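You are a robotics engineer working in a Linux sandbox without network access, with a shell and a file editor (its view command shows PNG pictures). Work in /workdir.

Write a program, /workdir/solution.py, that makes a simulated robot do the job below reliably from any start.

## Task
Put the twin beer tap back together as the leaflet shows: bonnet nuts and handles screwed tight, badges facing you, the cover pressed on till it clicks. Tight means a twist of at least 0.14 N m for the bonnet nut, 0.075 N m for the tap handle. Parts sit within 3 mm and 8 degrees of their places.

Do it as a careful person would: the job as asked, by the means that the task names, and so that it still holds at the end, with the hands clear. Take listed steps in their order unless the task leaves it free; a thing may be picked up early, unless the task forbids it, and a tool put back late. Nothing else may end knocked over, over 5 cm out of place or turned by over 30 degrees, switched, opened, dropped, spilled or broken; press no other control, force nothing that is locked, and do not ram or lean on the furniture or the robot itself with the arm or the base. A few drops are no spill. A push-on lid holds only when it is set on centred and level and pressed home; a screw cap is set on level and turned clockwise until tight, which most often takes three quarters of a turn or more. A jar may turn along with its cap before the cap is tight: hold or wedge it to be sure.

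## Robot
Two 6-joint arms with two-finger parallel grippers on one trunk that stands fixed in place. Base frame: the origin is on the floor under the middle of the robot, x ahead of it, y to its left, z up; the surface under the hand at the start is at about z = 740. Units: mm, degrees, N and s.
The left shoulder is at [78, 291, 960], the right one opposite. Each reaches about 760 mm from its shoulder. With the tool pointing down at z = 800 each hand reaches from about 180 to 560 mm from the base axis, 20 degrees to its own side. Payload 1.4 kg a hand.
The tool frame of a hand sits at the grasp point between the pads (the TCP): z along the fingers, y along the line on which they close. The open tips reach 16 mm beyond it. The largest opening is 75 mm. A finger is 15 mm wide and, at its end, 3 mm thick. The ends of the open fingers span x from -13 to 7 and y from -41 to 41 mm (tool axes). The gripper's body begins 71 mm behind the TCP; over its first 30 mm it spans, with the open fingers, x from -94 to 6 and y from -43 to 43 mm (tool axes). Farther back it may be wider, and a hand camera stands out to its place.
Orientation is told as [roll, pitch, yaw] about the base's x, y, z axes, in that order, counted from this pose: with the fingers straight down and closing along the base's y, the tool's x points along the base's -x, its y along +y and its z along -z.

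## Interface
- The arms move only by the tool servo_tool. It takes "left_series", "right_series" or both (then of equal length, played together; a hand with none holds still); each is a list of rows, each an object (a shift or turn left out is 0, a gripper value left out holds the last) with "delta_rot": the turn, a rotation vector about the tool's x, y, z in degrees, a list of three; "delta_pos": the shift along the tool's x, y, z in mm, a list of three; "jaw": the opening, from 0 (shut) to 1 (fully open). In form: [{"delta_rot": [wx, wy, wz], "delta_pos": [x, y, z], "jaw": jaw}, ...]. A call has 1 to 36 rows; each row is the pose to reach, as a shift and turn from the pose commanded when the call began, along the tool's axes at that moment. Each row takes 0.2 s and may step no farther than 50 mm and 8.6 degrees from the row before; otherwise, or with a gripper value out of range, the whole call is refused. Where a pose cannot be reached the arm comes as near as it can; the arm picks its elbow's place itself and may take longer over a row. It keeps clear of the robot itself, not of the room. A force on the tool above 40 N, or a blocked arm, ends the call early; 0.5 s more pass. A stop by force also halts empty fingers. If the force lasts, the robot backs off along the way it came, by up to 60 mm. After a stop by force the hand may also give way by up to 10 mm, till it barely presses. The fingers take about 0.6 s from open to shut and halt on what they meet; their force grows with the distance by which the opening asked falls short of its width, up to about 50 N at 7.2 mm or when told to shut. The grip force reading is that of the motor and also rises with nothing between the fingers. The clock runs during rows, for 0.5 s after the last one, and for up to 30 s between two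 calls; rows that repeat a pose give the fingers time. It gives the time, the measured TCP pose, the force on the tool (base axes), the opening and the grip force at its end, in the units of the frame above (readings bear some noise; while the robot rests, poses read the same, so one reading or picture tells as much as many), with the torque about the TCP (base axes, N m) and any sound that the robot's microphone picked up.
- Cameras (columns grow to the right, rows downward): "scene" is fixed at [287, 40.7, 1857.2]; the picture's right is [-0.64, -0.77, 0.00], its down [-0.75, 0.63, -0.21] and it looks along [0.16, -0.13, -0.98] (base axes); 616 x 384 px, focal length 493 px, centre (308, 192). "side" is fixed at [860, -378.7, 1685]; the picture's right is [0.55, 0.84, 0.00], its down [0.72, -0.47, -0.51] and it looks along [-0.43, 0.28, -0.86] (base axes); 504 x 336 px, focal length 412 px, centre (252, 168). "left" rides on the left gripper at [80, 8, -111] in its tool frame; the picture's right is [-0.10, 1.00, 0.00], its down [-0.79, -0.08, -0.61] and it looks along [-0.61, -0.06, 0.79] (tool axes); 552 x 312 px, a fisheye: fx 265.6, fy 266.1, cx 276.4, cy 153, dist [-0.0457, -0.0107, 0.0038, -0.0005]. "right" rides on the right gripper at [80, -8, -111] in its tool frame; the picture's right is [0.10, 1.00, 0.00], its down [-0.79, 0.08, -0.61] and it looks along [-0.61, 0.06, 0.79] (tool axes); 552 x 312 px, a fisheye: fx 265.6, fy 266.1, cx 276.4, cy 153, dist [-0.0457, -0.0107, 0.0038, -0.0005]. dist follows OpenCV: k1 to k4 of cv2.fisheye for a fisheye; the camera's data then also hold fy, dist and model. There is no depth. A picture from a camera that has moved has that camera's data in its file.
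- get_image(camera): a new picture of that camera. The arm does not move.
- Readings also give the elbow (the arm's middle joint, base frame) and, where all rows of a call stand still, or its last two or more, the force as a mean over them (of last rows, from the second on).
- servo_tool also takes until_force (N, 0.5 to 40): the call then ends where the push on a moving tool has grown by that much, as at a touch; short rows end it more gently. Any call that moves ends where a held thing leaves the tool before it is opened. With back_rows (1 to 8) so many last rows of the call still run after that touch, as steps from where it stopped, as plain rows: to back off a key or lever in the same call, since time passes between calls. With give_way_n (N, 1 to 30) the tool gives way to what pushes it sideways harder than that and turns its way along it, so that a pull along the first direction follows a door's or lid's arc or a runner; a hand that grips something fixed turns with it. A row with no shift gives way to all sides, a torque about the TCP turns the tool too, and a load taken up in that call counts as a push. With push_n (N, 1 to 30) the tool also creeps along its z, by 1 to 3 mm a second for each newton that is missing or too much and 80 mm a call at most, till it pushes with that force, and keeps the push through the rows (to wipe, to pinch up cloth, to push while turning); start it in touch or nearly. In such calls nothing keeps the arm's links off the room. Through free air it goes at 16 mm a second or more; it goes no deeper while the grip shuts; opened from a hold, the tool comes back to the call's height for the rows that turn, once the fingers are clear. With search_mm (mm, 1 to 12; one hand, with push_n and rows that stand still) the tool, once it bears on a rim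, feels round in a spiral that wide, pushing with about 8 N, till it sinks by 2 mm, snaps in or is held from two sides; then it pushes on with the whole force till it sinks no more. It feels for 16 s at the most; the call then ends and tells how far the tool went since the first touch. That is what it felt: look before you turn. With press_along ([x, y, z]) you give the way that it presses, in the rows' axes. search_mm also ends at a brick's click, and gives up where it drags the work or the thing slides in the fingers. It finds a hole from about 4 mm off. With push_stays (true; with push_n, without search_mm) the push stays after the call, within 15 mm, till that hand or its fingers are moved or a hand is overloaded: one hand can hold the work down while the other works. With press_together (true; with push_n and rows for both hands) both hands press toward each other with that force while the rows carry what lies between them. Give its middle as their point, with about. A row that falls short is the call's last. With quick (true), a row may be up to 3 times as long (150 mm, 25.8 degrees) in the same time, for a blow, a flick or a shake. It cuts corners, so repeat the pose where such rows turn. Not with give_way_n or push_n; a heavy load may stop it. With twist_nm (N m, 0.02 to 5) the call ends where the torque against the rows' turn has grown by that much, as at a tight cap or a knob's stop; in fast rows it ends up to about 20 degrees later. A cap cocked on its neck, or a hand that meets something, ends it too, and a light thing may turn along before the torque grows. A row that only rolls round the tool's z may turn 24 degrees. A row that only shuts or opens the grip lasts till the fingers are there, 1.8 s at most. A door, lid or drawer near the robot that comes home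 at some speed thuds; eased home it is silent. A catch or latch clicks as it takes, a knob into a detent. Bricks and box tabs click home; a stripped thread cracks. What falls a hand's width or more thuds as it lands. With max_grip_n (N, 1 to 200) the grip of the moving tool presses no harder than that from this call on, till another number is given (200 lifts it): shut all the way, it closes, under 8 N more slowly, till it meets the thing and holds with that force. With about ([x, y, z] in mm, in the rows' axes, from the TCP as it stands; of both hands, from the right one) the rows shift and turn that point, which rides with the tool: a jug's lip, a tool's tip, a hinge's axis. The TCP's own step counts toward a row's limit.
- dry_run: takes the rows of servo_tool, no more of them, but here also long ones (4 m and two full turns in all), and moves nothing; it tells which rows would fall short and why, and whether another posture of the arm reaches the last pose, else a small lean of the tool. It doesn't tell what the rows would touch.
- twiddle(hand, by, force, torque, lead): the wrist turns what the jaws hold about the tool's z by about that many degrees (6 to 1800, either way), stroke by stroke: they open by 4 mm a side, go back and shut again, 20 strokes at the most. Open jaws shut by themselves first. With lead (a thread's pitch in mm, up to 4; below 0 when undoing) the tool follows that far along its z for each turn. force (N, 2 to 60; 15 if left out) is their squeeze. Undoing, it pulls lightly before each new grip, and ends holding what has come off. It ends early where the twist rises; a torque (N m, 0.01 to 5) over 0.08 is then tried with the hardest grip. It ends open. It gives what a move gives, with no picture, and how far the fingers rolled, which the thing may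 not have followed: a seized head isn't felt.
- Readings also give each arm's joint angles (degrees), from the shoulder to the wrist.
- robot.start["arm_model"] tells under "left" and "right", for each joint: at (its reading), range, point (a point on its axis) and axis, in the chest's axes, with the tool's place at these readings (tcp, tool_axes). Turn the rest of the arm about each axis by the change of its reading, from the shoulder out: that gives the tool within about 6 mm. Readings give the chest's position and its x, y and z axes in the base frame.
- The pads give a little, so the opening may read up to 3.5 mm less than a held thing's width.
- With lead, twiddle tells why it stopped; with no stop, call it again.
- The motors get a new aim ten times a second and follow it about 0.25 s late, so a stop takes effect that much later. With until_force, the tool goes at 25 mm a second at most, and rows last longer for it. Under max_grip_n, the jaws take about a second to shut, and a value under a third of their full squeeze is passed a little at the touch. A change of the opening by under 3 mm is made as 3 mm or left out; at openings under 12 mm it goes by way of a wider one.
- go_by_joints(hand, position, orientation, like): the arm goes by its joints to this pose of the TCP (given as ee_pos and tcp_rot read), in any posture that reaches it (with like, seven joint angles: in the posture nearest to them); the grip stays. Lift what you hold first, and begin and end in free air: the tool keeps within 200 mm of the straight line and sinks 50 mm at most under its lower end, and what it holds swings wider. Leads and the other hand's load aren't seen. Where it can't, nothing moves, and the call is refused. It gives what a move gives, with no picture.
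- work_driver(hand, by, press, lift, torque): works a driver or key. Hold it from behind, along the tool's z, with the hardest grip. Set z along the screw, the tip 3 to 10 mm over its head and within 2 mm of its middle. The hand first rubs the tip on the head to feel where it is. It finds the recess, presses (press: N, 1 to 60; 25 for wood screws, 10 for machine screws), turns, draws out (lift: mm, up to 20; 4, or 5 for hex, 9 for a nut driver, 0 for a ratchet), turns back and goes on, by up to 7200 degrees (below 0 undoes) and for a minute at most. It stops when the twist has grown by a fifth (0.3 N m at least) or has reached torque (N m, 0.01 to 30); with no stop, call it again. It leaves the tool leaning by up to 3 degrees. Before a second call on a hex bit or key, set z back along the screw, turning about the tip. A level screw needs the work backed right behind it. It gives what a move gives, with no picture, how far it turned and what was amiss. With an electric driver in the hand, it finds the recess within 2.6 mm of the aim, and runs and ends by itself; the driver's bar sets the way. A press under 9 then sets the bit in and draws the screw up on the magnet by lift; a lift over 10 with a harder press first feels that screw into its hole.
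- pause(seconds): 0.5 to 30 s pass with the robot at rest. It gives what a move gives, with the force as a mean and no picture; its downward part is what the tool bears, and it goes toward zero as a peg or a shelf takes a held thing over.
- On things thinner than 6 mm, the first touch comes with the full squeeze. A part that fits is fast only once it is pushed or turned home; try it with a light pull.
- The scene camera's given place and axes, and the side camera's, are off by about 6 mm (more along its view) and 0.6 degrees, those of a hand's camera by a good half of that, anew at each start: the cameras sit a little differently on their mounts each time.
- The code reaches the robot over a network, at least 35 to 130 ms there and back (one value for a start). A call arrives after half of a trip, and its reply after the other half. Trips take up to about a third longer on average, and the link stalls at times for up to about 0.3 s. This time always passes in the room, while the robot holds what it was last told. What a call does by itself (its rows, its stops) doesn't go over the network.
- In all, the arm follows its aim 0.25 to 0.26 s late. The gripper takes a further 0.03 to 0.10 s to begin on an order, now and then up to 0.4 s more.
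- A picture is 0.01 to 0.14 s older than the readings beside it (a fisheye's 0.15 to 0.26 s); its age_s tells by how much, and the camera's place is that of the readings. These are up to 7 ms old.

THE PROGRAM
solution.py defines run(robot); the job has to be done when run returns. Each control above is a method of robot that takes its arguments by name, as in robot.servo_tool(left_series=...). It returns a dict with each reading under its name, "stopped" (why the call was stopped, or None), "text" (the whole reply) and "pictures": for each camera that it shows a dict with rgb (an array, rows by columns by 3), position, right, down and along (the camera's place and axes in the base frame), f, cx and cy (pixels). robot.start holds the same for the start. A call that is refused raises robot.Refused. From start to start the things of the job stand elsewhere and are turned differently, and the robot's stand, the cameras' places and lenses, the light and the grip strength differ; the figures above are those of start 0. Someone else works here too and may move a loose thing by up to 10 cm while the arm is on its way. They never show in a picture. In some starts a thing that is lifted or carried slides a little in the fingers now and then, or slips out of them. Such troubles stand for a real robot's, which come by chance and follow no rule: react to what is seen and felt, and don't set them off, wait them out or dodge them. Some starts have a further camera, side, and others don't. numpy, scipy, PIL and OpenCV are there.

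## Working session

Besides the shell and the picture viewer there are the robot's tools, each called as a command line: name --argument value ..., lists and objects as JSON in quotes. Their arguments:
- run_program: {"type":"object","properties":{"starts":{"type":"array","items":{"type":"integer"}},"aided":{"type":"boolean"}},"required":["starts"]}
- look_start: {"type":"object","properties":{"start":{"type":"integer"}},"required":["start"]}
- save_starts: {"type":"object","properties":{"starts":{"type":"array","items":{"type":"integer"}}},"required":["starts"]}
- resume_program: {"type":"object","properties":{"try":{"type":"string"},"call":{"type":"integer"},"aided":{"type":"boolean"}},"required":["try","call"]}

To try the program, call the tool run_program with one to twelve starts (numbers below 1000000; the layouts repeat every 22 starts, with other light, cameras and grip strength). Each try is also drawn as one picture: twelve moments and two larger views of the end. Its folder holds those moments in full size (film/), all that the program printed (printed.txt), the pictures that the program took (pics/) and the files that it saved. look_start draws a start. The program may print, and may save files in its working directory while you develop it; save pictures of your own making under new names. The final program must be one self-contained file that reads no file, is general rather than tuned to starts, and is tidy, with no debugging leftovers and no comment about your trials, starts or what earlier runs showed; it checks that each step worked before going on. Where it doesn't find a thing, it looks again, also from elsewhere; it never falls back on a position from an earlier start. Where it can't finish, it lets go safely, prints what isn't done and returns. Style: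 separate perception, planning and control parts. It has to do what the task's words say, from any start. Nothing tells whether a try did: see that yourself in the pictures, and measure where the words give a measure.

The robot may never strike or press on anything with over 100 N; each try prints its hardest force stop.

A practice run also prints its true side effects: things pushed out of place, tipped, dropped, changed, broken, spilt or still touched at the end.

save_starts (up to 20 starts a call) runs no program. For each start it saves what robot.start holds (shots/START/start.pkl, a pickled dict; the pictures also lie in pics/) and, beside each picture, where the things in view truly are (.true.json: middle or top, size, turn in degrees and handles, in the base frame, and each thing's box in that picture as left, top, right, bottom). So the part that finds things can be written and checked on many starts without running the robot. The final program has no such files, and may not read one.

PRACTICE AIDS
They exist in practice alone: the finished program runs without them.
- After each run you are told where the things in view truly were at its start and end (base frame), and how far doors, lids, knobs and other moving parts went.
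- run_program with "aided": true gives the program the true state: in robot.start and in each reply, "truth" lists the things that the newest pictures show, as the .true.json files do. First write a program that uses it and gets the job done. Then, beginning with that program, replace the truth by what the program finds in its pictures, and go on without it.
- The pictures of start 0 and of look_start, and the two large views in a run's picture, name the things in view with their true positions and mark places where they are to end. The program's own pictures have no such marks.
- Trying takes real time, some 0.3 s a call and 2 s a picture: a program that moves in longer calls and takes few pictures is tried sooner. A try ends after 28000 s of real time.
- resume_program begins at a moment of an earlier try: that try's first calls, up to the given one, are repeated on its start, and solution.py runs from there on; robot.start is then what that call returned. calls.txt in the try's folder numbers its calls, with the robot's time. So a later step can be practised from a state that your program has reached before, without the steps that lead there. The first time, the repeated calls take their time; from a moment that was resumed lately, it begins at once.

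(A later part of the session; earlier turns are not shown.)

```bash
cd /workdir && cat src/r_carry.py src/q_cell.py
```

```text
# ----------------------------------------------------------------------------
# Control: taking a part, carrying it and setting it in place
# ----------------------------------------------------------------------------

DRAG_PUSH = 5.0


class Carry:
    """One part on its way, from the grasp to the release. Heights are those of its foot over its place."""

    FEELING = [(0, 0), (0, 0), (1.2, 0), (-1.2, 0), (0, 1), (0, -1), (2.4, 0), (-2.4, 0), (1.2, 1), (-1.2, -1),
               (1.2, -1), (-1.2, 1), (3.6, 0), (-3.6, 0)]

    def __init__(self, cell, part, route):
        self.cell, self.survey, self.arm = cell, cell.survey, cell.arms[route.pick.side]
        self.part, self.kind, self.pick, self.place = part, part.kind, route.pick, route.place
        self.target = self.survey.pose("tap").inv @ self.place.tool @ self.place.grasp.pose.inv
        self.lever, self.follow = None, 0.0

    @property
    def pose(self):
        return self.survey.pose("part")

    @property
    def holding(self):
        return self.survey.holder is not None and self.arm.width > self.pick.grasp.width - 4.5

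    def look(self, fresh=False):
        """Takes a picture and fits the part and the fixed things to it; tells how well the part fitted."""
        survey, picture, clutter = self.survey, self.cell.picture(self.arm.side), self.cell.clutter(self.part)
        if not survey.holder:
            fits = survey.improve(picture, survey.known + ["part"], clutter)
        elif self.holding:
            fits = {"part": survey.check_hold(picture, fresh), **survey.improve(picture, survey.known, clutter)}
        else:
            raise Trouble("the %s slipped out of the fingers" % self.kind.name)
        snap(picture, self.survey, fits, self.kind)  # DBG
        rep(self)  # DBG
        return fits.get("part", 0.0)

    def approach(self, pictures):
        """Brings the open fingers round the part, checking on the way that it is still there."""
        arm, survey, pick, part = self.arm, self.survey, self.pick, self.part
        frame = pick.tool @ pick.grasp.pose.inv
        if part.kind not in LOOSE_KINDS:
            survey.follow(part.kind.shape, frame, [2, 2, 0.5, 2, 2, 2])
        else:
            survey.follow(part.kind.shape, frame, [3, 3, 0.4, 1, 1, 6] if part.still else [3, 3, 2, 5, 5, 5])
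        for picture in pictures:
            survey.improve(picture, ["part"], self.cell.clutter(part))
        self.cell.park(self.cell.other(arm))
        arm.travel(arm.joints_for(pick.tool.shifted(pick.way)), self.cell.room(arm), pick.opening)
        for share in (1.0, 0.4):
            arm.move((self.pose @ pick.grasp.pose).shifted(share * pick.way), within=3)
            if self.look() < 0.4:
                raise Trouble("the %s is no longer where it was" % part.kind.name)
        tool = self.pose @ pick.grasp.pose
        arm.move(tool.shifted(0.1 * pick.way), within=1.0)
        arm.move(tool, within=1.2, step=3)
        return tool

    def drag(self, pictures):
        """Presses the shut fingertips on the part and draws it over the table; gives the place where it should be now."""
        arm, shift = self.arm, self.place.tool.p - self.pick.tool.p
        tool, tip = self.approach(pictures), SHUT_TIPS.mean(0)
        line = [tool.shifted(share * shift) for share in (0, 0, *np.linspace(0, 1, 30), 1)]
        arm.send([arm.aim_for(pose, -DRAG_PUSH * UP, pose(tip)) for pose in line])
        arm.glide(line[-1].shifted(self.place.way))
        self.survey.strained(arm.side, 1)
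        self.part.match = 0.5
        return self.pose.shifted(shift)

    def take(self, pictures):
        arm, survey, grasp, kind = self.arm, self.survey, self.pick.grasp, self.kind
        tool = self.approach(pictures)
        arm.grip(0)
        dbg("gripped", arm.width, grasp.width)  # DBG
        if not -3.0 < arm.width - grasp.width < 2.5:
            arm.grip(self.pick.opening)
            arm.glide(tool.shifted(self.pick.way))
            raise Trouble("the fingers missed the %s" % kind.name)
        self.cell.parts.remove(self.part)
        survey.hand_over(arm.side)
        survey.loosen("part", [2, 3, 2, 5, 5, 5] if kind is BADGE else [0.5, 3, 0.5, 3, 1, 3])
        survey.observe(lambda x: nudged_pose(survey.part_pose, survey.state("part", x))(grasp.centred)[:, 1],
                       [0.3] * len(grasp.centred))
        heights = np.linspace(0, kind.height, 5)
        arm.load = placed(np.array([(0, 0, z, kind.radius + 1) for z in heights]), survey.held)
        arm.glide(tool.shifted(self.pick.way))
        self.look(fresh=True)

    def tool_for(self, pose):
        """The pose of the tool that gives the held part this one."""
        held = self.survey.held
        if self.kind not in LOOSE_KINDS:
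            return pose @ held.inv
        R = swing(self.place.tool.R @ held.axis, pose.axis) @ self.place.tool.R
        return Pose(pose.p - R @ held.p, R)

    @property
    def seat(self):
        return self.survey.pose("tap") @ self.target

    @property
    def height(self):
        return self.pose.p[2] - self.seat.p[2]

    def station(self, height, ahead=0.0, tilt=0.0, across=0.0):
        """The part's pose near its place; `ahead` is away from the hand's camera, and a tilt lowers the near edge."""
        onward = unit((self.place.tool.axis - self.place.tool.R[:, 0]) * [1, 1, 0])
        sideways = cross(UP, onward)
        shift = height * UP + ahead * onward + across * sideways
        if self.follow:
            shift[:2] += self.follow * (self.survey.pose(self.lever)((0, 0, LEVER.height)) - self.seat.p)[:2]
        return self.seat.shifted(shift).turned(rotation(-tilt * sideways))

    def bring(self):
        self.arm.travel(self.arm.joints_for(self.tool_for(self.station(self.place.way[2]))), self.cell.room(self.arm))
        self.look()

    def hover(self, *station, within=1.2):
        """Holds the part at a station in free air, looking until the pictures agree."""
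        for _ in range(3):
            self.arm.move(self.tool_for(self.station(*station)))
            self.look()
            if norm((self.pose.p - self.station(*station).p) * [1, 1, 0.4]) < within:
                break

    def stroke(self, keys):
        """Runs through (rows, pose of the part, downward push) in one go, and looks where the part has got to."""
        aims = [self.arm.aim]
        for rows, pose, push in keys:
            start, goal = aims[-1], self.arm.aim_for(self.tool_for(pose), -push * UP, pose.p)
            aims += [start.toward(goal, (k + 1) / rows) for k in range(rows)]
        self.arm.send(aims[1:])
        self.survey.strained(self.arm.side, 2)
        self.look()

    def drag_in(self, edge, tilt, lead, across, sway=3.0):
        """Sets the part down tilted and a little too far, and drags it back, swaying, till its low edge is caught."""
        self.hover(edge + 5, lead, tilt, across, within=2.0)
        keys = [(4, self.station(edge - 3, lead, tilt, across), 0.0)]
        for k, share in enumerate(np.minimum(np.arange(1, 9) / 6, 1)):
            keys.append((2, self.station(edge - 3 - share, lead - (lead + 2.5) * share, tilt, sway * (-1) ** k), 3 * share))
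        for k, share in enumerate(np.linspace(1, 0, 7)):
            keys.append((2, self.station(edge - 4, -2.5 * share, tilt * max(0, 1.2 * share - 0.2), sway * share * (-1) ** k), 3.0))
        self.stroke(keys)

    def work_down(self, height, sway=2.0, rows=24, ahead=0.0, across=0.0):
        """Lowers the part to this height while circling, so that it finds its way past edges."""
        start, keys = self.height, []
        for k in range(1, rows + 1):
            x, y, _ = circle(6)[k % 6] * sway * min(1.0, (rows - k) / 6)
            keys.append((1, self.station(start + (height - start) * min(1.0, 1.5 * k / rows), ahead + x, 0, across + y), 0.0))
        self.stroke(keys)

    def pass_edge(self, edge):
        """Gets the part's foot past an edge at this height, feeling for the way in ever farther from the likely place."""
        tilt = ENTRY_TILTS.get(self.kind)
        for ahead, across in self.FEELING:
            dbg("TRY edge", self.kind.name, ahead, across)  # DBG
            if tilt:
                self.drag_in(edge, tilt, 2.5 + ahead, across)
            else:
                self.hover(edge + 3, ahead, 0, across, within=1.0)
                self.work_down(edge - 5, 1.5, 18, ahead, across)
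            if edge - 2.3 < self.height < edge - 0.8 or tilt and edge > 8 and self.height > edge - 2.3:
                self.work_down(max(edge - 7, -1), 1.5, 18)
            if self.height < edge - 2.3:
                return
            self.arm.glide(self.tool_for(self.station(edge + 8, ahead, 0, across)), step=3)
            self.survey.strained(self.arm.side, 1)
        raise Trouble("the %s does not go into its place" % self.kind.name)

    def lower(self, height, slack):
        """Works the part down till it is within `slack` of this height, or will go no farther."""
        for deeper, sway in ((1, 2), (4, 3), (7, 3), (7, 4)):
            dbg("TRY lower", self.kind.name, height, deeper)  # DBG
            self.work_down(height - deeper, sway)
            if self.height < height + slack:
                break

    def insert(self, side):
        """Sets the part on its seat, or on the start of its thread."""
        kind, survey = self.kind, self.survey
        edge = ENTRY_HEIGHTS[kind] - SEAT_HEIGHTS[kind]
        if kind in (FRICTION_RING, NUT, HANDLE):
            self.lever, self.follow = side + " lever", 0.5 if kind is NUT else 1.0
        if kind is NUT:
            self.hover(edge - kind.height + 7)
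            self.lower(edge - kind.height - 4, 3.0)
            self.follow = 0.0
            self.hover(THREAD_LENGTH + 6)
            self.lower(THREAD_LENGTH - 2, 3.0)
        else:
            self.pass_edge(edge)
            self.follow = 0.0
            if kind not in (COVER, SEAT_RING):
                self.lower({HANDLE: THREAD_LENGTH, FRICTION_RING: 2.0}.get(kind, 0.0), 2.5)

    def set_down(self):
        """Lowers the part on to the table."""
        self.hover(6.0, within=2.5)
        self.arm.glide(self.tool_for(self.station(0.5)), step=3)

    def release(self):
        """Opens the fingers and draws the hand away."""
        arm, tool = self.arm, self.arm.pose
        self.survey.hand_over(None)
        arm.grip(self.place.opening)
        arm.load = np.zeros((0, 4))
        upright_handle = self.kind is HANDLE and self.pose.axis[2] > 0.7
        arm.glide(tool.shifted(-50 * tool.axis if upright_handle else self.place.way))
        self.survey.strained(arm.side, 1)
        self.survey.loosen("part", [1, 1, 1.5, 3, 3, 3])


# ----------------------------------------------------------------------------
# Control: both arms in their surroundings, and looking round
# ----------------------------------------------------------------------------

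class Cell:
    """The two arms and what is known of the things round them."""

    def __init__(self, robot):
        self.robot, self.survey = robot, Survey()
        self.arms = {side: Arm(robot, side, self.survey) for side in SIDES}
        self.fixed_cameras = [name for name in robot.start.get("pictures", ["scene"]) if name not in SIDES]
        self.usable, self.pictures, self.parts, self.awkward = [], [], [], []

    def clutter(self, without=None):
        """The solids of the parts that are not on the tap."""
        return [solid for part in self.parts if part is not without and part.match > 0.55 for solid in part.solids()]

    def other(self, arm):
        return self.arms["left" if arm.side == "right" else "right"]

    def room(self, arm, without=None):
        return Room(self.survey.solids() + self.clutter(without), self.other(arm).body())

    def park(self, arm):
        goal = inverse(Pose((240, 290 * sign_of(arm.side), 1010), TOOL_DOWN), arm.side)
        if joint_way(arm.joints, goal) > 40:
            arm.travel(goal, self.room(arm))

    def picture(self, camera):
        """A new picture in which the robot's own parts are marked as hiding what lies behind them."""
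        if camera in SIDES:
            picture = self.arms[camera].picture()
        else:
            picture = Picture(camera, self.robot.get_image(camera=camera)["pictures"][camera])
            self.survey.place(picture)
        for side in SIDES:
            if side != camera:
                picture.cover_balls(self.arms[side].body())
        return picture

    def view(self, arm, target, turn, lean, distance, blockers=None):
        """Brings a hand's camera to bear on a point and takes a picture; None if the hand cannot go there."""
        yaw = heading(target - shoulder(arm.side)) + turn
        tool = view_pose(self.survey.mounts[arm.side], target, yaw, lean, distance)
        joints = self.survey.joints_for(arm.side, tool)
        if joint_room(joints) < 3 or blockers and blockers.hide([target + 3 * UP], tool(self.survey.mounts[arm.side].p))[0]:
            return None
        room = self.room(arm)
        if room.gap(arm.balls(joints)) < 20:
            return None
        try:
            arm.travel(joints, room)
        except NoWay:
            return None
        return self.picture(arm.side)

    def find_tap(self):
        survey = self.survey
        for arm in self.arms.values():
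            self.park(arm)
        self.pictures = [self.picture(camera) for camera in self.fixed_cameras + list(SIDES)]
        fixed = self.pictures[:-2]
        if not (survey.find_tap(fixed[:1]) or survey.find_tap(self.pictures)):
            raise Trouble("the tap is not in sight")
        for picture in fixed:
            survey.align([picture])
            survey.improve(picture)
        survey.find_others(self.pictures)
        self.stock_boards()

    def stock_boards(self):
        self.parts = [Part(kind, self.survey.pose(side + " board") @ racked(kind, side))
                      for side in SIDES for kind in (LEVER, BADGE) if side + " board" in self.survey.known]

    def calibrate(self, arm):
        """Learns how this arm's readings err, by looking at its fingers and at the tap from several places."""
        survey, tap = self.survey, self.survey.pose("tap")
        shots = []
        for opening in (24, 75):
            arm.grip(opening)
            shots.append((arm.picture(), arm.width))
        survey.mounts[arm.side], fit = find_mount(shots, survey.mounts[arm.side])
        dbg("mount", arm.side, survey.mounts[arm.side].p, fit)  # DBG
        body, board = tap((-40, 0, 60)), tap((-90, 270 * sign_of(arm.side), 0))
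        pictures = []
        for target, turn, lean, distance in ((board, 0, 10, 330), (body, 0, 20, 330), (body, 30, 30, 300), (body, -30, 35, 280),
                                             (body, 0, 45, 260), (body, 0, 10, 260), (board, 0, 35, 250)):
            views = (self.view(arm, target, turn, lean, distance + extra) for extra in (0, 60, 120, 180))
            pictures += itertools.islice(filter(None, views), 1)
        if len(pictures) >= 3 and survey.align(pictures[:4]) > 0.5:
            self.usable.append(arm)
            for picture in pictures:
                survey.improve(picture)
            self.pictures += pictures
        self.park(arm)

    def look_round(self):
        """Finds the tap, calibrates the arms that can reach it, and then finds the boards exactly."""
        survey = self.survey
        self.find_tap()
        for arm in self.arms.values():
            if norm((survey.pose("tap")((NECK_X, 0, 0)) - shoulder(arm.side))[:2]) < 740:
                self.calibrate(arm)
        if not self.usable:
            raise Trouble("neither hand's camera could be matched with the tap")
        blind = [side for side in SIDES if self.arms[side] not in self.usable]
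        self.pictures = [picture for picture in self.pictures if picture.name not in blind]
        for picture in self.pictures:
            survey.place(picture)
        survey.find_others(self.pictures[::2])
        for picture in self.pictures:
            survey.improve(picture, survey.known)
        for picture in self.pictures:
            survey.place(picture)
        self.stock_boards()
        self.take_stock(self.pictures, LOOSE_KINDS)
        self.pictures = []

    def sights(self, pictures):
        hulls = [hull for part in self.parts if part.kind not in LOOSE_KINDS for hull in part.hulls()]
        return [Sight(picture, self.survey, hulls) for picture in pictures]

    def take_stock(self, pictures, kinds, limit=10):
        """Adds the likely places of parts of these kinds to the list."""
        for found in find_parts(self.sights(pictures), self.survey, kinds, limit):
            if not any(part.kind is found.kind and overlap(part, found) for part in self.parts):
                self.parts.append(found)
        dbg("stock", [(p.kind.name[:4], *p.middle.astype(int).tolist(), round(float(p.match), 2)) for p in self.parts])  # DBG

    def close_views(self, part):
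        """Pictures of a part from two sides, taken by the nearest hand."""
        arm = min(self.usable, key=lambda arm: norm(part.middle - shoulder(arm.side)))
        self.park(self.other(arm))
        others = [other for other in self.parts if other.match > 0.7 and not overlap(other, part)]
        blockers, pictures = Solids(self.survey.solids() + [solid for other in others for solid in other.solids()]), []
        for turns in ((-20, -40, 0, -60), (25, 45, 10, 65)):
            for distance, lean, turn in itertools.product((220, 290, 380), (20, 30, 10, 40, 50, 0), turns):
                picture = self.view(arm, part.middle, turn, lean, distance, blockers)
                if picture:
                    self.survey.improve(picture, self.survey.known, self.clutter())
                    pictures.append(picture)
                    break
        return pictures

    def inspect(self, guess):
        """Looks closely at a guess; gives the part as it truly lies, or None, and the pictures."""
        pictures = self.close_views(guess)
        if guess.kind not in LOOSE_KINDS:
            return guess, pictures
        guess.match = 0.0
        if not pictures:
            return None, pictures
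        sights = self.sights(pictures)
        part = measure_part(guess.kind, guess.middle, sights, self.survey)
        dbg("inspect", part.kind.name, part.middle, part.tilt, part.match)  # DBG
        if part.match < 0.62:
            return None, pictures
        for k, other in enumerate(self.parts):
            near = norm(other.middle - part.middle) < 70 + other.kind.height / 2
            if near and other.kind in LOOSE_KINDS and other.match > 0.45:
                self.parts[k] = other = measure_part(other.kind, other.middle, sights, self.survey)
                if overlap(other, part) and other.kind is not part.kind and other.match > part.match + 0.03:
                    return None, pictures
        self.parts = [other for other in self.parts if other is not guess and not overlap(other, part)] + [part]
        return part, pictures

    def search(self, kind, places):
        """Looks for parts of one kind anew, with the fixed cameras and with the hands' cameras turned on these places."""
        pictures = []
        for place in places:
            arm = min(self.usable, key=lambda arm: norm(place - shoulder(arm.side)))
            self.park(self.other(arm))
            for turn in (-25, 25):
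                views = (self.view(arm, place, turn, lean, distance) for distance in (300, 370, 450) for lean in (10, 20, 0, 35))
                pictures += itertools.islice(filter(None, views), 1)
        for arm in self.arms.values():
            self.park(arm)
        pictures += [self.picture(camera) for camera in self.fixed_cameras]
        for picture in pictures:
            self.survey.improve(picture, self.survey.known, self.clutter())
        self.take_stock(pictures, [kind])

    def find(self, kind, side, wanted, lost_at=None):
        """A part for the seat on this side, of which `wanted` are still loose, with close pictures of it."""
        tap = self.survey.pose("tap")
        rounds = [[], [tap((-170, y, 0)) for y in (250, 0, -250)], [tap((60, y, 0)) for y in (330, 110, -110, -330)],
                  [tap((x, y, 0)) for x in (-280, -40) for y in (450, 150, -150, -450)]]
        if lost_at is not None:
            rounds[0] = [lost_at * [1, 1, 0] + TABLE * UP]
        for number, places in enumerate(rounds):
            if places:
                if number % 3 == 0:
                    self.parts = [part for part in self.parts if part.match > 0]
                self.search(kind, places)
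            for _ in range(4):
                guesses = sorted((part for part in self.parts if part.kind is kind and part.match > 0.4),
                                 key=lambda part: -part.match)
                guesses = [guess for guess in guesses[:wanted] if guess.match > guesses[0].match - 0.25]
                if guesses:
                    part, pictures = self.inspect(min(guesses, key=lambda guess: (
                        sum(norm(guess.middle - place) < 15 for place in self.awkward), -tap.inv(guess.middle)[1] * sign_of(side))))
                    if part:
                        return part, pictures
        raise Hopeless("no %s could be found" % kind.name)
```

```bash
cd /workdir && cat src/s_fasten.py src/t_job.py src/z_run.py src/p_arm.py
```

```text
# ----------------------------------------------------------------------------
# Control: pressing and screwing
# ----------------------------------------------------------------------------

class Fastening:
    """A hand that comes from above to a part which already sits on the tap."""

    def __init__(self, cell, kind, side):
        self.cell, self.survey, self.kind, self.side = cell, cell.survey, kind, side
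        self.arm = self.R = self.pinch = self.grip_height = self.sweep = None

    @property
    def seat(self):
        return self.survey.pose("tap") @ seat_of(self.kind, self.side)

    def tool(self, height, turn=0.0):
        """The tool's pose at a part that is this high over its seat."""
        return Pose(self.seat((0, 0, self.grip_height + height)), rz(turn) @ self.R) @ Pose(-self.pinch)

    def look(self):
        picture = self.cell.picture(self.arm.side)
        fits = self.survey.improve(picture, self.survey.known + ["part"], self.cell.clutter())
        snap(picture, self.survey, fits, self.kind)  # DBG
        rep(self)  # DBG
        return fits.get("part", 0.0)

    def come(self, grip_height, pinch, opening, sweeps):
        """Chooses the hand, its pose and the width of its strokes, and brings it to just above the part."""
        cell, survey = self.cell, self.survey
        self.grip_height, self.pinch = grip_height, pinch
        room, place = Room(survey.solids() + cell.clutter()), self.seat((0, 0, grip_height))
        options = [(cost + 0.4 * rank, tool, arm, sweep) for rank, sweep in enumerate(sweeps) for arm in cell.usable
                   for cost, tool in [Reach(survey, arm.side, room).from_above(place, pinch, opening, sweep)]]
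        cost, tool, self.arm, self.sweep = min(options, key=first)
        dbg("from above", cost, self.arm.side, self.sweep, tool and angle(tool.axis, -UP))  # DBG
        if cost == np.inf:
            raise Hopeless("no hand can come to the %s from above" % self.kind.name)
        self.R = tool.R
        cell.park(cell.other(self.arm))
        room = Room(room.solids.list + self.kind.shape.at(survey.pose("part")), cell.other(self.arm).body())
        self.arm.travel(self.arm.joints_for(self.tool(45, self.sweep / 2)), room, opening)
        for height in (40, 15):
            self.arm.move(self.tool(height, self.sweep / 2))
            fit = self.look()
        if fit < 0.4:
            raise Astray("the %s is not on its place" % self.kind.name)

    def press(self):
        """Presses on the part with shut fingertips till it clicks."""
        self.come(self.kind.height, np.array([1.0, 0.0, FINGER_TIP]), 0, [0])
        arm = self.arm
        for spot in (np.zeros(3), *(9 * circle(3))):
            arm.move(self.tool(7).shifted(spot), within=1.2)
            arm.glide(self.tool(0).shifted(spot), step=2)
            top, clicked = self.seat((0, 0, self.grip_height)) + spot, False
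            for force in (4, 8, 12, 16, 20, 24, 28, 32):
                aim = arm.aim_for(self.tool(0).shifted(spot), -force * UP, top)
                stopped = arm.send([arm.aim.toward(aim, share) for share in (0.4, 0.8, 1.0)])
                clicked = arm.heard("snap") or arm.heard("click")
                if clicked or stopped:
                    break
            arm.glide(self.tool(0).shifted(spot), step=6)
            arm.glide(self.tool(20).shifted(spot))
            self.survey.strained(arm.side, 1)
            if clicked:
                return
        raise Trouble("the %s did not click" % self.kind.name)

    def arc(self, start, end, height, sink=0.0):
        shares = np.linspace(0, 1, math.ceil(abs(end - start) / 7) + 1)
        return [self.arm.aim_for(self.tool(height - sink * share, start + share * (end - start))) for share in shares]

    @property
    def turn(self):
        """How far the tool stands turned from the middle of its stroke."""
        return turn_of(self.arm.pose.R @ self.R.T)[2]

    def screw(self):
        """Turns the part clockwise, stroke by stroke, till it resists with well over the twist that is asked."""
        grip_height, width, force = (21, 33.0, 30) if self.kind is NUT else (70, 22.5, 20)
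        opening = width + 12
        self.come(grip_height, DEEP_PINCH, opening, (120, 90, 60, 36))
        arm, half = self.arm, self.sweep / 2
        turned, running, tight = 0.0, [], False
        arm.move(self.tool(THREAD_LENGTH, half), within=1.5)
        while not tight and turned < 2200:
            height = max(0.0, THREAD_LENGTH - THREAD_PITCH * turned / 360)
            arm.grip(0, force)
            if abs(arm.width - width) > 3:
                break
            stopped = arm.send(self.arc(half, -half, height, 1.5), twist_nm=0.2)
            turned += half - self.turn
            usual = np.median(running) if len(running) > 2 else 0.08
            running.append(arm.torque[2])
            dbg("STROKE", turned, arm.torque[2], arm.width, bool(stopped))  # DBG
            if stopped or arm.torque[2] > usual + 0.12:
                tight = self.resists(height, opening, force, usual + 0.15)
            self.go_back(half, height, opening)
            if len(running) % 3 == 0:
                self.survey.loosen("part", [0.3, 0.3, 1.5, 1, 1, 1])
                self.look()
        arm.glide(self.tool(45, half))
        if not tight:
            raise Trouble("the %s did not come tight" % self.kind.name)
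        return turned

    def go_back(self, end, height, opening):
        start = self.turn
        self.arm.grip(opening)
        self.arm.send(self.arc(start, end, height))

    def resists(self, height, opening, force, torque):
        """Takes a new grip and turns in short steps; tells whether the part held against this torque."""
        arm, half = self.arm, self.sweep / 2
        self.go_back(half, height, opening)
        arm.grip(0, force)
        felt = []
        for start in half - 9.0 * np.arange(4):
            arm.send(self.arc(start, start - 9, height))
            felt.append(arm.torque[2])
        dbg("RESISTS", np.array(felt), torque)  # DBG
        return max(felt) > torque


# ----------------------------------------------------------------------------
# The job
# ----------------------------------------------------------------------------

STEPS = [(COVER, "left")] + [(kind, side) for kind in (SEAT_RING, LEVER, FRICTION_RING, NUT, HANDLE, BADGE) for side in SIDES]


class Job:
    """Works through the leaflet's steps."""

    TOO_HIGH = {COVER: 4.0, SEAT_RING: 3.0, LEVER: 3.0, FRICTION_RING: 5.0, NUT: 8.0, HANDLE: 9.0, BADGE: 3.0}

    def __init__(self, cell):
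        self.cell, self.survey = cell, cell.survey
        self.steps, self.carry, self.lost_at, self.askew = list(STEPS), None, None, None

    def move_part(self, kind, side, may_rest):
        """Moves a part on to its seat, or else to a better spot on the table; tells whether it is on its seat."""
        cell, wanted = self.cell, sum(other is kind for other, _ in self.steps)
        part, pictures = (self.askew, []) if self.askew else cell.find(kind, side, wanted, self.lost_at)
        self.lost_at = self.askew = None
        room = Room(self.survey.solids() + cell.clutter(part))
        route = Routes(self.survey, [arm.side for arm in cell.usable], room, part, side).best(may_rest)
        dbg("Route", route.purpose, route.cost, route.pick and (route.pick.side, round(angle(route.pick.tool.axis, -UP)), round(angle(route.place.tool.axis, -UP))), self.survey.pose("tap").inv(part.middle).round(), round(part.tilt))  # DBG
        if route.cost == np.inf:
            cell.awkward.append(part.middle)
            raise Trouble("no hand can take the %s from where it lies" % kind.name)
        self.carry = carry = Carry(cell, part, route)
        if route.purpose == "drag":
            cell.parts.append(Part(kind, carry.drag(pictures), 0.7))
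            return False
        carry.take(pictures)
        carry.bring()
        if route.purpose == "fit":
            carry.insert(side)
            carry.release()
            return True
        carry.set_down()
        carry.release()
        cell.parts.append(Part(kind, carry.pose))
        return False

    def check_seat(self, kind, side):
        """Makes sure that the part which was just let go sits on its seat, or on the start of its thread."""
        cell, survey, carry = self.cell, self.survey, self.carry
        if kind in (FRICTION_RING, NUT, HANDLE):
            survey.loosen(side + " lever", [3, 0.5])
        fit = carry.look()
        if fit < 0.5:
            pictures = cell.close_views(Part(kind, carry.pose))
            fit = max([fit] + [survey.improve(picture, ["part"], cell.clutter()).get("part", 0.0) for picture in pictures])
        if fit < 0.45:
            raise Astray("the %s is not on its place" % kind.name)
        if carry.height > self.TOO_HIGH[kind] or angle(carry.pose.axis, UP) > (15 if kind is LEVER else 9):
            self.askew = Part(kind, carry.pose)
            cell.parts.append(self.askew)
            raise Astray("the %s sits askew" % kind.name)

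    def let_go(self):
        """After a mishap: sets down what is still held, frees the hands, and notes where to look for the part."""
        carry, cell = self.carry, self.cell
        if carry:
            self.lost_at = self.lay_down(carry) if carry.holding else carry.pose.p
            if carry.part in cell.parts and carry.kind in LOOSE_KINDS:
                cell.parts.remove(carry.part)
        self.carry = None
        self.survey.hand_over(None)
        for arm in cell.arms.values():
            arm.back_off()

    def lay_down(self, carry):
        """Takes the held part to a free spot on the table, turned as it is; gives that spot."""
        arm, room = carry.arm, self.cell.room(carry.arm)
        arm.glide(arm.pose.shifted(UP * max(0.0, carry.place.way[2] - carry.height)))
        for spot in free_spots(self.survey, room, carry.kind, arm.side):
            R = leaning(heading(spot - shoulder(arm.side)), min(angle(arm.pose.axis, -UP), 40))
            lowest = (np.concatenate(carry.kind.shape.hulls) @ (R @ self.survey.held.R).T + R @ self.survey.held.p)[:, 2].min()
            tool = Pose(spot + UP * max(2 - lowest, 22), R)
            try:
                arm.travel(arm.joints_for(tool.shifted(50 * UP)), room)
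            except Trouble:
                continue
            arm.glide(tool, step=6)
            return spot
        return carry.pose.p

    def fit(self, kind, side):
        """Does one step of the leaflet, trying again after mishaps."""
        rests, seated = 0, False
        for tries_left in range(9, -1, -1):
            try:
                if not seated:
                    if not self.move_part(kind, side, rests < 1):
                        rests += 1
                        continue
                    self.check_seat(kind, side)
                    seated, self.carry = True, None
                if kind is COVER:
                    Fastening(self.cell, kind, side).press()
                elif kind in (NUT, HANDLE):
                    Fastening(self.cell, kind, side).screw()
                self.survey.mount(kind, side)
                return
            except Trouble as trouble:
                dbg("TROUBLE", kind.name, side, trouble)  # DBG
                self.let_go()
                if seated and isinstance(trouble, Astray):
                    seated, self.lost_at = False, self.survey.pose("part").p
                if isinstance(trouble, Hopeless) or not tries_left:
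                    raise
        raise Trouble("the %s could not be brought to its place" % kind.name)

    def work(self):
        while self.steps:
            dbg("STEP", self.steps[0][0].name, self.steps[0][1])  # DBG
            self.fit(*self.steps[0])
            del self.steps[0]
            checkpoint(self, len(self.steps))  # DBG


def run(robot):
    robot = Counted(robot)  # DBG
    cell = Cell(robot)
    job = Job(cell)
    try:
        cell.look_round()
        checkpoint(job, len(job.steps))  # DBG
        job.work()
    except (Trouble, robot.Refused) as trouble:
        print("Stopped: %s." % trouble)
        print("Not done: %s." % ", ".join(kind.name if kind is COVER else "%s %s" % (side, kind.name) for kind, side in job.steps))
    for arm in cell.arms.values():
        try:
            cell.park(arm)
        except (Trouble, robot.Refused) as trouble:
            print("The %s hand could not be parked: %s." % (arm.side, trouble))


# ----------------------------------------------------------------------------
# Control: one arm
# ----------------------------------------------------------------------------

class Trouble(Exception):
    """A step did not work out."""


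class NoWay(Trouble):
    """No free path leads there; nothing has moved."""


class Astray(Trouble):
    """The part that was let go over its seat is not on it."""


class Hopeless(Trouble):
    """Another try would not help."""


class Arm:
    """Moves one arm to true poses, by way of the survey's estimate of its errors."""

    STIFFNESS = np.array([320.0, 320.0, 320.0, 18.0, 17.0, 17.0])

    def __init__(self, robot, side, survey):
        self.robot, self.side, self.survey = robot, side, survey
        self.read(robot.start)
        self.aim = self.reading
        self.load, self.lag = np.zeros((0, 4)), np.zeros(6)

    def read(self, reply):
        roll, pitch, yaw = reply[self.side + "_tcp_rot"]
        self.reply = reply
        self.reading = Pose(reply[self.side + "_ee_pos"], rz(yaw) @ ry(pitch) @ rx(roll) @ TOOL_DOWN)
        self.joints = inverse(self.reading, self.side)
        self.width = float(reply[self.side + "_grip_width"])
        self.force = np.array(reply[self.side + "_ft_force"], float)
        self.torque = np.array(reply[self.side + "_ft_torque"], float)
        self.survey.moved(self.side, self.joints)

    @property
    def pose(self):
        return self.survey.tool(self.side, self.joints)

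    def heard(self, sound):
        return any(sound in line for line in self.reply["text"].splitlines() if "heard" in line)

    def balls(self, joints=None, width=None):
        """Balls round the arm, the hand and its load when the joints read like this."""
        joints = self.joints if joints is None else joints
        hand = np.concatenate([finger_balls(self.width if width is None else width), palm_balls(self.side), self.load])
        return np.concatenate([placed(hand, self.survey.tool(self.side, joints)), link_balls(joints, self.side)[1]])

    def body(self):
        return np.concatenate([self.balls(), upper_arm_balls(self.joints, self.side)])

    def send(self, aims, opening=None, **options):
        """Runs through poses as the arm reads them; tells why it stopped early, if it did."""
        count = math.ceil(max(norm(aims[0].p - self.aim.p) / 45, norm(turn_of(aims[0].R @ self.aim.R.T)) / 8))
        aims = [self.aim.toward(aims[0], k / count) for k in range(1, count)] + list(aims)
        rows = [{"delta_pos": self.aim.inv(aim.p).tolist(), "delta_rot": turn_of(self.aim.R.T @ aim.R).tolist()}
                for aim in aims]
        if opening is not None:
            rows[0]["jaw"] = min(1.0, opening / 75.0)
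        self.read(self.robot.servo_tool(**{self.side + "_series": rows}, **options))
        stopped = self.reply["stopped"] or ("out of reach" if "out of reach" in self.reply["text"] else None)
        self.aim, self.lag = (self.reading, np.zeros(6)) if stopped else (aims[-1], self.lag)
        trace(self, aims, opening, options)  # DBG
        return stopped

    def travel(self, goal, room, opening=None):
        """Goes through free air to the pose where the joints read `goal`."""
        hand = np.concatenate([finger_balls(max(self.width, opening or 0)), palm_balls(self.side), self.load])

        def gap_at(joints):
            balls = np.concatenate([placed(hand, self.survey.tool(self.side, joints)), link_balls(joints, self.side)[1]])
            return min(room.gap(balls), (balls[:, 2] - balls[:, 3]).min() - TABLE - NUT.height + 10)

        corners = find_path(self.joints, goal, gap_at, self.side)
        if corners is None:
            raise NoWay("there is no free way for the %s hand" % self.side)
        aims, last = [], self.aim
        for a, b in zip(corners, corners[1:]):
            steps = [forward(joints, self.side) for joints in between(a, b, 5)]
            for pose, following in zip(steps, steps[1:] + [None]):
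                if following is None or norm(following.p - last.p) > 40 or norm(turn_of(following.R @ last.R.T)) > 7.5:
                    aims.append(last := pose)
        aims.append(last)
        for start in range(0, len(aims), 36):
            if self.send(aims[start:start + 36], opening):
                raise Trouble("the %s hand was stopped on its way" % self.side)
        self.lag = self.measured_lag()

    def joints_for(self, pose):
        joints = self.survey.joints_for(self.side, pose)
        if joint_room(joints) < -1:
            raise Trouble("the %s hand cannot reach that far" % self.side)
        return joints

    def aim_for(self, pose, push=None, point=None):
        """What to command so that the tool has this pose and, as its joints give, pushes so at a point."""
        joints = self.joints_for(pose)
        if push is not None:
            levers = jacobian(joints, self.side, pose.inv(point))[:3] * math.degrees(1e-3)
            joints = joints + np.degrees(levers.T @ push / self.STIFFNESS)
        return forward(joints - self.lag, self.side)

    def glide(self, pose, step=12.0, opening=None, **options):
        """Goes to a pose in a straight line, by `step` millimetres a row."""
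        goal = self.aim_for(pose)
        count = max(norm(goal.p - self.aim.p) / step, norm(turn_of(goal.R @ self.aim.R.T)) / 6, 1)
        count = min(math.ceil(count), 35)
        aims = [self.aim.toward(goal, (k + 1) / count) for k in range(count)]
        return self.send(aims + [goal], opening, **options)

    def measured_lag(self):
        return self.joints - inverse(self.aim, self.side)

    def move(self, pose, within=2.0, step=12.0):
        """Glides to a pose through free air and makes up for what the joints lag behind."""
        lag, miss = self.lag, np.inf
        for _ in range(3):
            stopped, before, miss = self.glide(pose, step), miss, norm(self.pose.p - pose.p)
            if stopped or miss > max(6.0, 0.7 * before):
                self.lag = lag
                self.glide(self.pose)
                raise Trouble("the %s hand met something" % self.side)
            self.lag = self.lag + (self.measured_lag() - self.lag) * (1.0 if miss > 5 else 0.5)
            if miss < within:
                break

    def grip(self, opening, force=200):
        self.send([self.aim] * 2, opening, max_grip_n=force)

    def back_off(self):
        """Lets go of whatever the fingers squeeze, and lifts a low hand a little."""
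        self.load = np.zeros((0, 4))
        if self.reply[self.side + "_finger_force"] > 5:
            self.grip(self.width + 12)
        higher = self.pose.shifted(25 * UP)
        if higher.p[2] < TABLE + 260 and joint_room(self.survey.joints_for(self.side, higher)) > 0:
            self.glide(higher)

    def picture(self):
        picture = Picture(self.side, self.robot.get_image(camera=self.side)["pictures"][self.side])
        picture.joints, picture.width = self.joints, self.width
        self.survey.mounts.setdefault(self.side, self.reading.inv @ picture.given)
        self.survey.place(picture)
        for s in (1, -1):
            corners = [corner for level in FINGER_LEVELS for corner in finger_corners(level, self.width, s)]
            picture.cover(picture.tool(corners), 3)
        picture.cover(picture.tool(grid(np.linspace(-94, 8, 5), np.linspace(-60, 60, 9), -62)), 3)
        return picture
```

```bash
cd /workdir && cat src/d_survey.py
```

```text
# ----------------------------------------------------------------------------
# Perception: the fixed things, and how far the arms' readings are off
# ----------------------------------------------------------------------------

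def grid(xs, ys, z):
    return [(x, y, z) for x in xs for y in ys]


TAP_LOOK = [("brass", 1.0, grid((-8, 0, 8), (-8, 0, 8), BOSS_TOP)),
            ("grey", 1.0, grid((-12, 12), (-95, -70, -40, 40, 70, 95), 78) + grid((-45,), (-100, -35, 0, 35, 100), 6)),
            ("grey", 1.0, grid((-35, -55, -76, -95, -115), (-TAP_Y, TAP_Y), 72)),
            ("grey", -1.0, grid((-100, -130), (-120, -20, 20, 120), 30) + grid((-30, 30), (-140, 140), 30))]
BOARD_LOOK = [("wood", 2.0, grid((-65, -30, 10, 65), (-105, -50, 0, 50, 105), BOARD_TOP)),
              ("wood", -1.0, grid((-87, 87), (-100, -35, 35, 100), 5) + grid((-60, 0, 60), (-127, 127), 5)),
              ("mat", 1.0, grid((-87, 87), (-100, -35, 35, 100), 5) + grid((-60, 0, 60), (-127, 127), 5))]
LEAFLET_LOOK = [("paper", 2.0, [(x, y, 1.37 * x) for x in (8, 50, 110, 180) for y in (-198, -100, 0, 100, 198)]),
                ("mat", 1.0, grid((-14,), (-190, -100, 0, 100, 190), 0)),
                ("paper", -1.0, [(x, y, 1.37 * x) for x in (10, 60, 120) for y in (-226, 226)])]


def place_on_table(pictures, look, yaws, allowed=lambda places: True):
    """The (x, y, yaw) at which a pattern of colours best matches the pictures, and the match from -1 to 1."""
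    layers = [[(2 * cv2.GaussianBlur(picture.colour(colour), (0, 0), 1.0) - 1) * picture.free
               for colour, _, _ in look] for picture in pictures]

    def match(tries):
        c, s = np.cos(np.radians(tries[:, 2:])), np.sin(np.radians(tries[:, 2:]))
        total = 0.0
        for k, (_, weight, points) in enumerate(look):
            x, y, z = np.array(points, float).T
            world = np.stack([tries[:, :1] + c * x - s * y, tries[:, 1:2] + s * x + c * y, 0 * c + z + TABLE], -1)
            pixels = [picture.pixels(world) for picture in pictures]
            votes = sum(look_up(layer[k], uv) for layer, uv in zip(layers, pixels))
            seen = sum(look_up(picture.free, uv) for picture, uv in zip(pictures, pixels))
            total = total + weight * (votes / np.maximum(seen, 1)).mean(1)
        return np.where(allowed(tries * [1, 1, 0]), total / sum(abs(weight) for _, weight, _ in look), -1)

    places = np.array(grid(np.arange(150.0, 950, 16), np.arange(-800.0, 800, 16), 0))
    places = places[allowed(places) & (places[:, 0] > 0)]
    tries = np.concatenate([places + [0, 0, yaw] for yaw in yaws])
    scores = np.concatenate([match(part) for part in np.array_split(tries, len(yaws))])
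    random = np.random.default_rng(0)
    for spread in (8, 4, 2):
        best = tries[np.argsort(-scores)[:20]]
        tries = np.concatenate([best, best.repeat(40, 0) + random.normal(0, spread, (800, 3)) * [1, 1, 0.6]])
        scores = match(tries)
    return tries[np.argmax(scores)], float(scores.max())


def find_mount(shots, given):
    """The pose of a hand's camera in the frame of its fingers, from (picture, opening) pairs."""
    outlines = [finger_outline(width) for _, width in shots]
    shifts = np.array([(x, y, z) for x in np.arange(-10.0, 11) for y in np.arange(-8.0, 9) for z in np.arange(-12.0, 13, 2)])
    scores = 0
    for (picture, _), (points, tangents) in zip(shots, outlines):
        outline = Outline(picture, points, tangents, given.inv, masked=False)
        strength = cv2.GaussianBlur(np.minimum(outline.profiles(60, 1.0)[1], 0.06), (5, 1), 1.2)
        across = np.einsum("ni,nij->jn", outline.normals, outline.jacobian[..., :3])
        index = np.clip(-shifts @ given.R @ across + 60.5, 0, 120).astype(int)
        scores = scores + strength[np.arange(len(strength)), index].sum(1)
    x, _, support = fit_edges(
        lambda x: [nudged_pose(given, x).inv] * len(shots),
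        lambda x, poses: [Outline(shot[0], *edges, pose, masked=False)
                          for shot, edges, pose in zip(shots, outlines, poses)],
        np.zeros(6), information_of([3.5] * 3, [0.25] * 3), (2.5, 2, 1.5, 1, 0.8),
        start=np.r_[shifts[np.argmax(scores)], 0, 0, 0])
    return nudged_pose(given, x), share_of(support)


def share_of(support):
    return sum(found for found, _ in support) / (sum(whole for _, whole in support) + 1e-6)


def shrunk(seen, size, middle):
    """The pose, in a camera's frame, at which a model looks like a thing that is `size` times as large."""
    return seen.shifted(seen(middle) * (1 / size - 1))


def slots(sizes):
    ends = np.cumsum(list(sizes.values()))
    return {name: np.arange(end - size, end) for (name, size), end in zip(sizes.items(), ends)}


class Survey:
    """One estimate, improved by every picture, of where things are and how the arms' readings err.

    An arm's errors are six lasting joint offsets, six that fade as the joint moves, a shift of the fingers,
    a shift and tilt of its base, and the sag of its wrist. A lever in the tap may tilt about its ball.
    One part at a time is followed, lying or in a hand.
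    """

    ARM = [1.2, 1.2, 1.2, 1.8, 1.8, 2.5, 0.2, 0.15, 0.15, 0.25, 0.25, 0.25, 2, 1, 2, 8, 5, 3, 0.5, 0.8, 0.5]
    CAMERA, THING = [6, 6, 9, 0.6, 0.6, 0.6], [25, 25, 4]
    DEVIATIONS = {"left": ARM, "right": ARM, "scene": CAMERA, "side": CAMERA,
                  "tap": THING, "left board": THING, "right board": THING, "part": [5] * 6, "part size": [0.015],
                  "left lever": [1, 1], "right lever": [1, 1]}
    SLOTS = slots({name: len(deviations) for name, deviations in DEVIATIONS.items()})
    FADING, SAG, SLIDE = 12.0, 0.7, [4, 0.3, 4, 1, 8, 1]

    def __init__(self):
        self.covariance = np.diag(np.concatenate(list(self.DEVIATIONS.values())) ** 2)
        self.x = np.zeros(len(self.covariance))
        self.shapes = {"tap": TAP, "left board": BOARDS["left"], "right board": BOARDS["right"]}
        self.mounts, self.joints, self.known, self.furniture = {}, {}, [], {}
        self.leaflet, self.bare, self.part_pose, self.holder = None, None, Pose(), None

    def state(self, name, x=None):
        return (self.x if x is None else x)[self.SLOTS[name]]

    def pose(self, name, x=None):
        state = self.state(name, x)
        if name == "part":
            return self.frame(self.holder, x) @ nudged_pose(self.part_pose, state)
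        if name.endswith("lever"):
            seat = seat_of(LEVER, name.split()[0])
            return self.pose("tap", x) @ seat.turned(ry(state[0]) @ rx(state[1]), seat(BALL))
        return on_table(*state)

    def frame(self, hand, x=None):
        return self.tool(hand, self.joints[hand], x) if hand else Pose()

    @property
    def held(self):
        """The pose of the followed part in the tool that holds it."""
        return nudged_pose(self.part_pose, self.state("part"))

    def _fade(self, side, shares, deviations):
        kept, play = np.ones(len(self.x)), self.SLOTS[side][6:12]
        kept[play] = shares
        self.x *= kept
        self.covariance *= np.outer(kept, kept)
        self.covariance[play, play] += np.square(deviations) * (1 - kept[play] ** 2)

    def moved(self, side, joints):
        """Lets the passing part of the joint offsets fade with the way that each joint has gone."""
        self._fade(side, np.exp(-np.abs(joints - self.joints.get(side, joints)) / self.FADING), self.ARM[6:12])
        self.joints[side] = joints

    def strained(self, side, scale):
        """Allows for the arm's having bent under a load, or having sprung back if the scale is 1."""
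        self._fade(side, 0.0, scale * np.array(self.ARM[6:12]))

    def _offsets(self, joints, error):
        offsets = error[:6] + error[6:12]
        offsets[3] += (self.SAG + error[20]) * math.sin(math.radians(joints[1:4].sum()))
        return offsets

    @staticmethod
    def _base(side, error):
        return Pose(error[15:18]).turned(rx(error[18]) @ ry(error[19]), shoulder(side))

    def tool(self, side, joints, x=None):
        """The true pose of a tool whose joints read like this."""
        error = self.state(side, x)
        return self._base(side, error) @ forward(joints + self._offsets(joints, error), side) @ Pose(error[12:15])

    def joints_for(self, side, pose):
        """What the joints read when the tool truly has this pose; None if the arm is too short."""
        error = self.state(side)
        joints = inverse(self._base(side, error).inv @ pose @ Pose(-error[12:15]), side)
        return None if joints is None else joints - self._offsets(joints - self._offsets(joints, error), error)

    def camera(self, picture, x=None):
        if picture.name in SIDES:
            return self.tool(picture.name, picture.joints, x) @ self.mounts[picture.name]
        return nudged_pose(picture.given, self.state(picture.name, x))

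    def place(self, picture):
        picture.camera = self.camera(picture)
        if picture.name in SIDES:
            picture.tool = picture.camera @ self.mounts[picture.name].inv

    def solids(self):
        found = [solid for name in self.known for solid in self.shapes[name].at(self.pose(name))]
        return found + [solid for solids in self.furniture.values() for solid in solids]

    def ground(self, points):
        """The height of the table, a board or the tap's plate under these points."""
        heights = np.full(points.shape[:-1], TABLE)
        for name in (name for name in self.known if not name.endswith("lever")):
            corners, local = self.shapes[name].hulls[0], self.pose(name).inv(points)
            over = ((local > corners[0]) & (local < corners[-1]))[..., :2].all(-1)
            heights[over] = TABLE + corners[-1, 2]
        return heights

    def find_walls(self, pictures):
        """Takes whatever lies beyond the mat's left and right edges for walls."""
        tap, reaches = self.pose("tap"), np.arange(300.0, 1100, 10)
        for s in (1, -1):
            points = tap(np.array(grid(np.arange(-330.0, 200, 25), s * reaches, 0)).reshape(-1, len(reaches), 3))
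            seen, green = (votes.sum(0) for votes in self._mat_votes(pictures, points))
            bare = (seen > 4) & (green < 0.3 * seen)
            edges = reaches[:-3][bare[:-3] & bare[1:-2] & bare[3:]]
            dbg("wall", s, edges[:1])  # DBG
            if len(edges):
                wall = Box((-900, s * (edges[0] - 20), 0), (900, s * (edges[0] + 500), 2000), None)
                self.furniture["wall %d" % s] = moved_solids(wall.solids, tap)

    def find_bare_mat(self, pictures):
        """Notes the points near the robot round which the pictures show the mat."""
        xs, ys = np.arange(180.0, 600, 15), np.arange(-600.0, 600, 15)
        points = np.array(grid(xs, ys, TABLE)).reshape(len(xs), len(ys), 3)
        seen, green = self._mat_votes(pictures, points)
        self.bare = points[cv2.blur(np.float32(green > 0.5 * seen), (7, 7)) > 0.75]

    @staticmethod
    def _mat_votes(pictures, points):
        """In how many pictures each point is in view, and in how many it has the mat's colour."""
        seen = green = 0
        for picture in pictures:
            uv = picture.pixels(points)
            seen, green = seen + look_up(picture.free, uv), green + look_up(picture.free * picture.colour("mat"), uv)
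        return seen, green

    def find_tap(self, pictures):
        """Looks for the tap and the leaflet by their colours; tells whether the tap was found."""
        tap, match = place_on_table(pictures, TAP_LOOK, np.arange(-90, 91, 10))
        dbg("tap", tap, match)  # DBG
        if match > 0.4:
            self.reset("tap", tap, [15, 15, 3])
        return match > 0.4

    def find_others(self, pictures):
        """Looks for the boards, the leaflet and the walls."""
        tap, yaw = self.pose("tap"), self.state("tap")[2]
        self.known = ["tap"]
        for side in SIDES:
            board, match = place_on_table(pictures, BOARD_LOOK, yaw + np.arange(-50, 51, 10),
                                          lambda places: tap.inv(places)[:, 1] * sign_of(side) > 100)
            dbg(side, "board", board, match)  # DBG
            if match > 0.4:
                self.reset(side + " board", board, [6, 6, 2.5])
        leaflet, match = place_on_table(pictures, LEAFLET_LOOK, yaw + np.arange(-30, 31, 10),
                                        lambda places: np.abs(tap.inv(places)[:, :2] - [280, 0]).max(1) < 220)
        dbg("leaflet", leaflet, match)  # DBG
        if match > 0.3:
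            self.leaflet = on_table(*leaflet)(LEAFLET)
            self.furniture["leaflet"] = [hull_planes(self.leaflet)]
        self.find_walls(pictures)
        self.find_bare_mat(pictures)

    def reset(self, name, state, deviations):
        slot = self.SLOTS[name]
        self.x[slot], self.covariance[slot], self.covariance[:, slot] = state, 0, 0
        self.loosen(name, deviations)
        if name not in self.known + ["part", "part size"]:
            self.known.append(name)

    def loosen(self, name, deviations):
        """Allows for a thing having moved by about this much."""
        self.covariance[self.SLOTS[name], self.SLOTS[name]] += np.square(deviations)

    def follow(self, shape, pose, deviations):
        """Begins to follow a part that lies at about this pose."""
        self.shapes["part"], self.part_pose, self.holder = shape, pose, None
        self.reset("part", 0, deviations)
        self.reset("part size", 0, self.DEVIATIONS["part size"])

    def mount(self, kind, side):
        """Makes a part one with the tap."""
        seat, lever = seat_of(kind, side), side + " lever"
        if kind is LEVER:
            self.shapes[lever] = kind.shape
            self.reset(lever, 0, [5, 1])
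        elif kind is HANDLE:
            self.shapes[lever] = Shape(*LEVER.shape.pieces, Fixed(kind.shape, seat_of(LEVER, side).inv @ seat))
        else:
            self.shapes["tap"] = Shape(*self.shapes["tap"].pieces, Fixed(kind.shape, seat))
        if kind in (NUT, HANDLE):
            self.reset(lever, 0, [0.6, 0.6])

    def _slopes(self, measure):
        base = measure(self.x)
        return base, np.array([measure(self.x + 1e-3 * axis) - base for axis in np.eye(len(self.x))]).T * 1e3

    def hand_over(self, hand):
        """From now on the followed part rides with this hand, or stays where it is if that is None."""
        def relative(x):
            return self.frame(hand, x).inv @ self.pose("part", x)

        pose, change = relative(self.x), np.eye(len(self.x))
        change[self.SLOTS["part"]] = self._slopes(lambda x: twist_between(pose, relative(x)))[1]
        self.covariance = change @ self.covariance @ change.T
        self.part_pose, self.holder, self.x[self.SLOTS["part"]] = pose, hand, 0

    def observe(self, measure, deviations):
        """Takes in that measure(state) is zero, within these deviations."""
        miss, slopes = self._slopes(lambda x: np.atleast_1d(measure(x)))
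        spread = slopes @ self.covariance @ slopes.T + np.diag(np.atleast_1d(deviations) ** 2.0)
        gain = np.linalg.solve(spread, slopes @ self.covariance).T
        self.x, self.covariance = self.x - gain @ miss, self.covariance - gain @ spread @ gain.T

    def _problem(self, pictures, names, others=()):
        """The states that bear on these things in these pictures, and the functions that fit_edges needs."""
        owners = {picture.name for picture in pictures} | set(names) | ({self.holder, "part size"} if "part" in names else set())
        active = np.concatenate([slot for name, slot in self.SLOTS.items() if name in owners])
        fixed = self.solids() + list(others)
        part = self.shapes["part"].at(self.pose("part")) if "part" in names or self.holder else []
        hand = moved_solids(hand_solids(pictures[0].width), self.frame(self.holder)) if self.holder else []
        blockers = {name: Solids(fixed + (hand if name == "part" else part)) for name in names}

        def poses_of(values):
            x = self.x.copy()
            x[active] = values
            things = [self.pose(name, x) for name in names]
            sizes = [1 + self.state("part size", x)[0] * (name == "part") for name in names]
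            return [shrunk(self.camera(picture, x).inv @ thing, size, self.shapes[name].middle)
                    for picture in pictures for name, thing, size in zip(names, things, sizes)]

        def outlines_of(_, poses):
            found = []
            for (picture, name), seen in zip(itertools.product(pictures, names), poses):
                points, tangents = self.shapes[name].edges(seen, np.zeros(3))
                keep = ~blockers[name].hide(self.pose(name)(points), self.pose(name)(seen.inv.p), 1.0)
                found.append(Outline(picture, points[keep], tangents[keep], seen, masked=not (name == "part" and hand)))
            return found

        return active, (poses_of, outlines_of, self.x[active]), self.covariance[np.ix_(active, active)]

    def _update(self, active, values, information):
        before = self.covariance[np.ix_(active, active)]
        gain = np.linalg.solve(before, self.covariance[active]).T
        self.x = self.x + gain @ (values - self.x[active])
        self.covariance = self.covariance - gain @ (before - np.linalg.inv(information)) @ gain.T
        self.covariance = (self.covariance + self.covariance.T) / 2

    def align(self, pictures):
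        """Brings the estimate near the truth by matching the tap in several pictures at once; gives the fit."""
        active, problem, covariance = self._problem(pictures, ["tap"])
        prior = np.linalg.inv(covariance)
        values, information, support = fit_edges(*problem, prior, (3.0, 2.0, 1.5, 1.2), search_edges(*problem, covariance))
        dbg("align", [p.name for p in pictures], np.round(support).tolist(), share_of(support))  # DBG
        if share_of(support) > 0.5:
            self._update(active, values, 0.98 * prior + 0.02 * information)
        return share_of(support)

    def _fit(self, picture, names, others=()):
        """The states that bear on the picture, their best values and information, and each thing's support."""
        active, problem, covariance = self._problem([picture], names, others)
        doubt = edge_doubt(*problem, covariance)
        if doubt is None:
            return None, {}
        start = search_edges(*problem, covariance) if doubt > 3 else None
        values, information, support = fit_edges(*problem, np.linalg.inv(covariance), (3, 2, 1.4, 1, 0.8), start)
        dbg("improve", picture.name, "doubt %.1f" % doubt, list(names), np.round(support).tolist())  # DBG
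        return (active, values, information), dict(zip(names, support))

    def improve(self, picture, names=("tap",), others=()):
        """Fits these things to a picture, in which the solids `others` may hide them; gives each one's fit."""
        if picture.name in SIDES:
            self.moved(picture.name, picture.joints)
        estimate, support = self._fit(picture, names, others)
        fits = {name: found / whole for name, (found, whole) in support.items() if whole > 0}
        good = [name for name in names if fits.get(name, 1) >= 0.4]
        if len(good) < len(names):
            return {**fits, **(self.improve(picture, good, others) if good else {})}
        if estimate:
            self._update(*estimate)
            self.place(picture)
        return fits

    def check_hold(self, picture, fresh):
        """Fits the held part to a picture, and gives the fit.

        Every picture shows it alike, so one counts only if the grip is fresh or the part has clearly slid.
        """
        kept = self.covariance.copy()
        firm, support = self._fit(picture, ["part"])
        self.loosen("part", self.SLIDE)
        loose, loose_support = self._fit(picture, ["part"])
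        (found, whole), (found_loose, whole_loose) = (s.get("part", (0.0, 0.0)) for s in (support, loose_support))
        dbg("slide?", found, whole, found_loose, whole_loose, loose and loose[1][-7:-1] - self.state("part"))  # DBG
        if found_loose > 1.1 * found + 3 and found_loose > 0.4 * whole_loose:
            dbg("SLID")  # DBG
            self._update(*loose)
            return found_loose / whole_loose
        self.covariance = kept
        if fresh and found > 0.4 * whole:
            self._update(*firm)
        return found / (whole + 1e-6)
```

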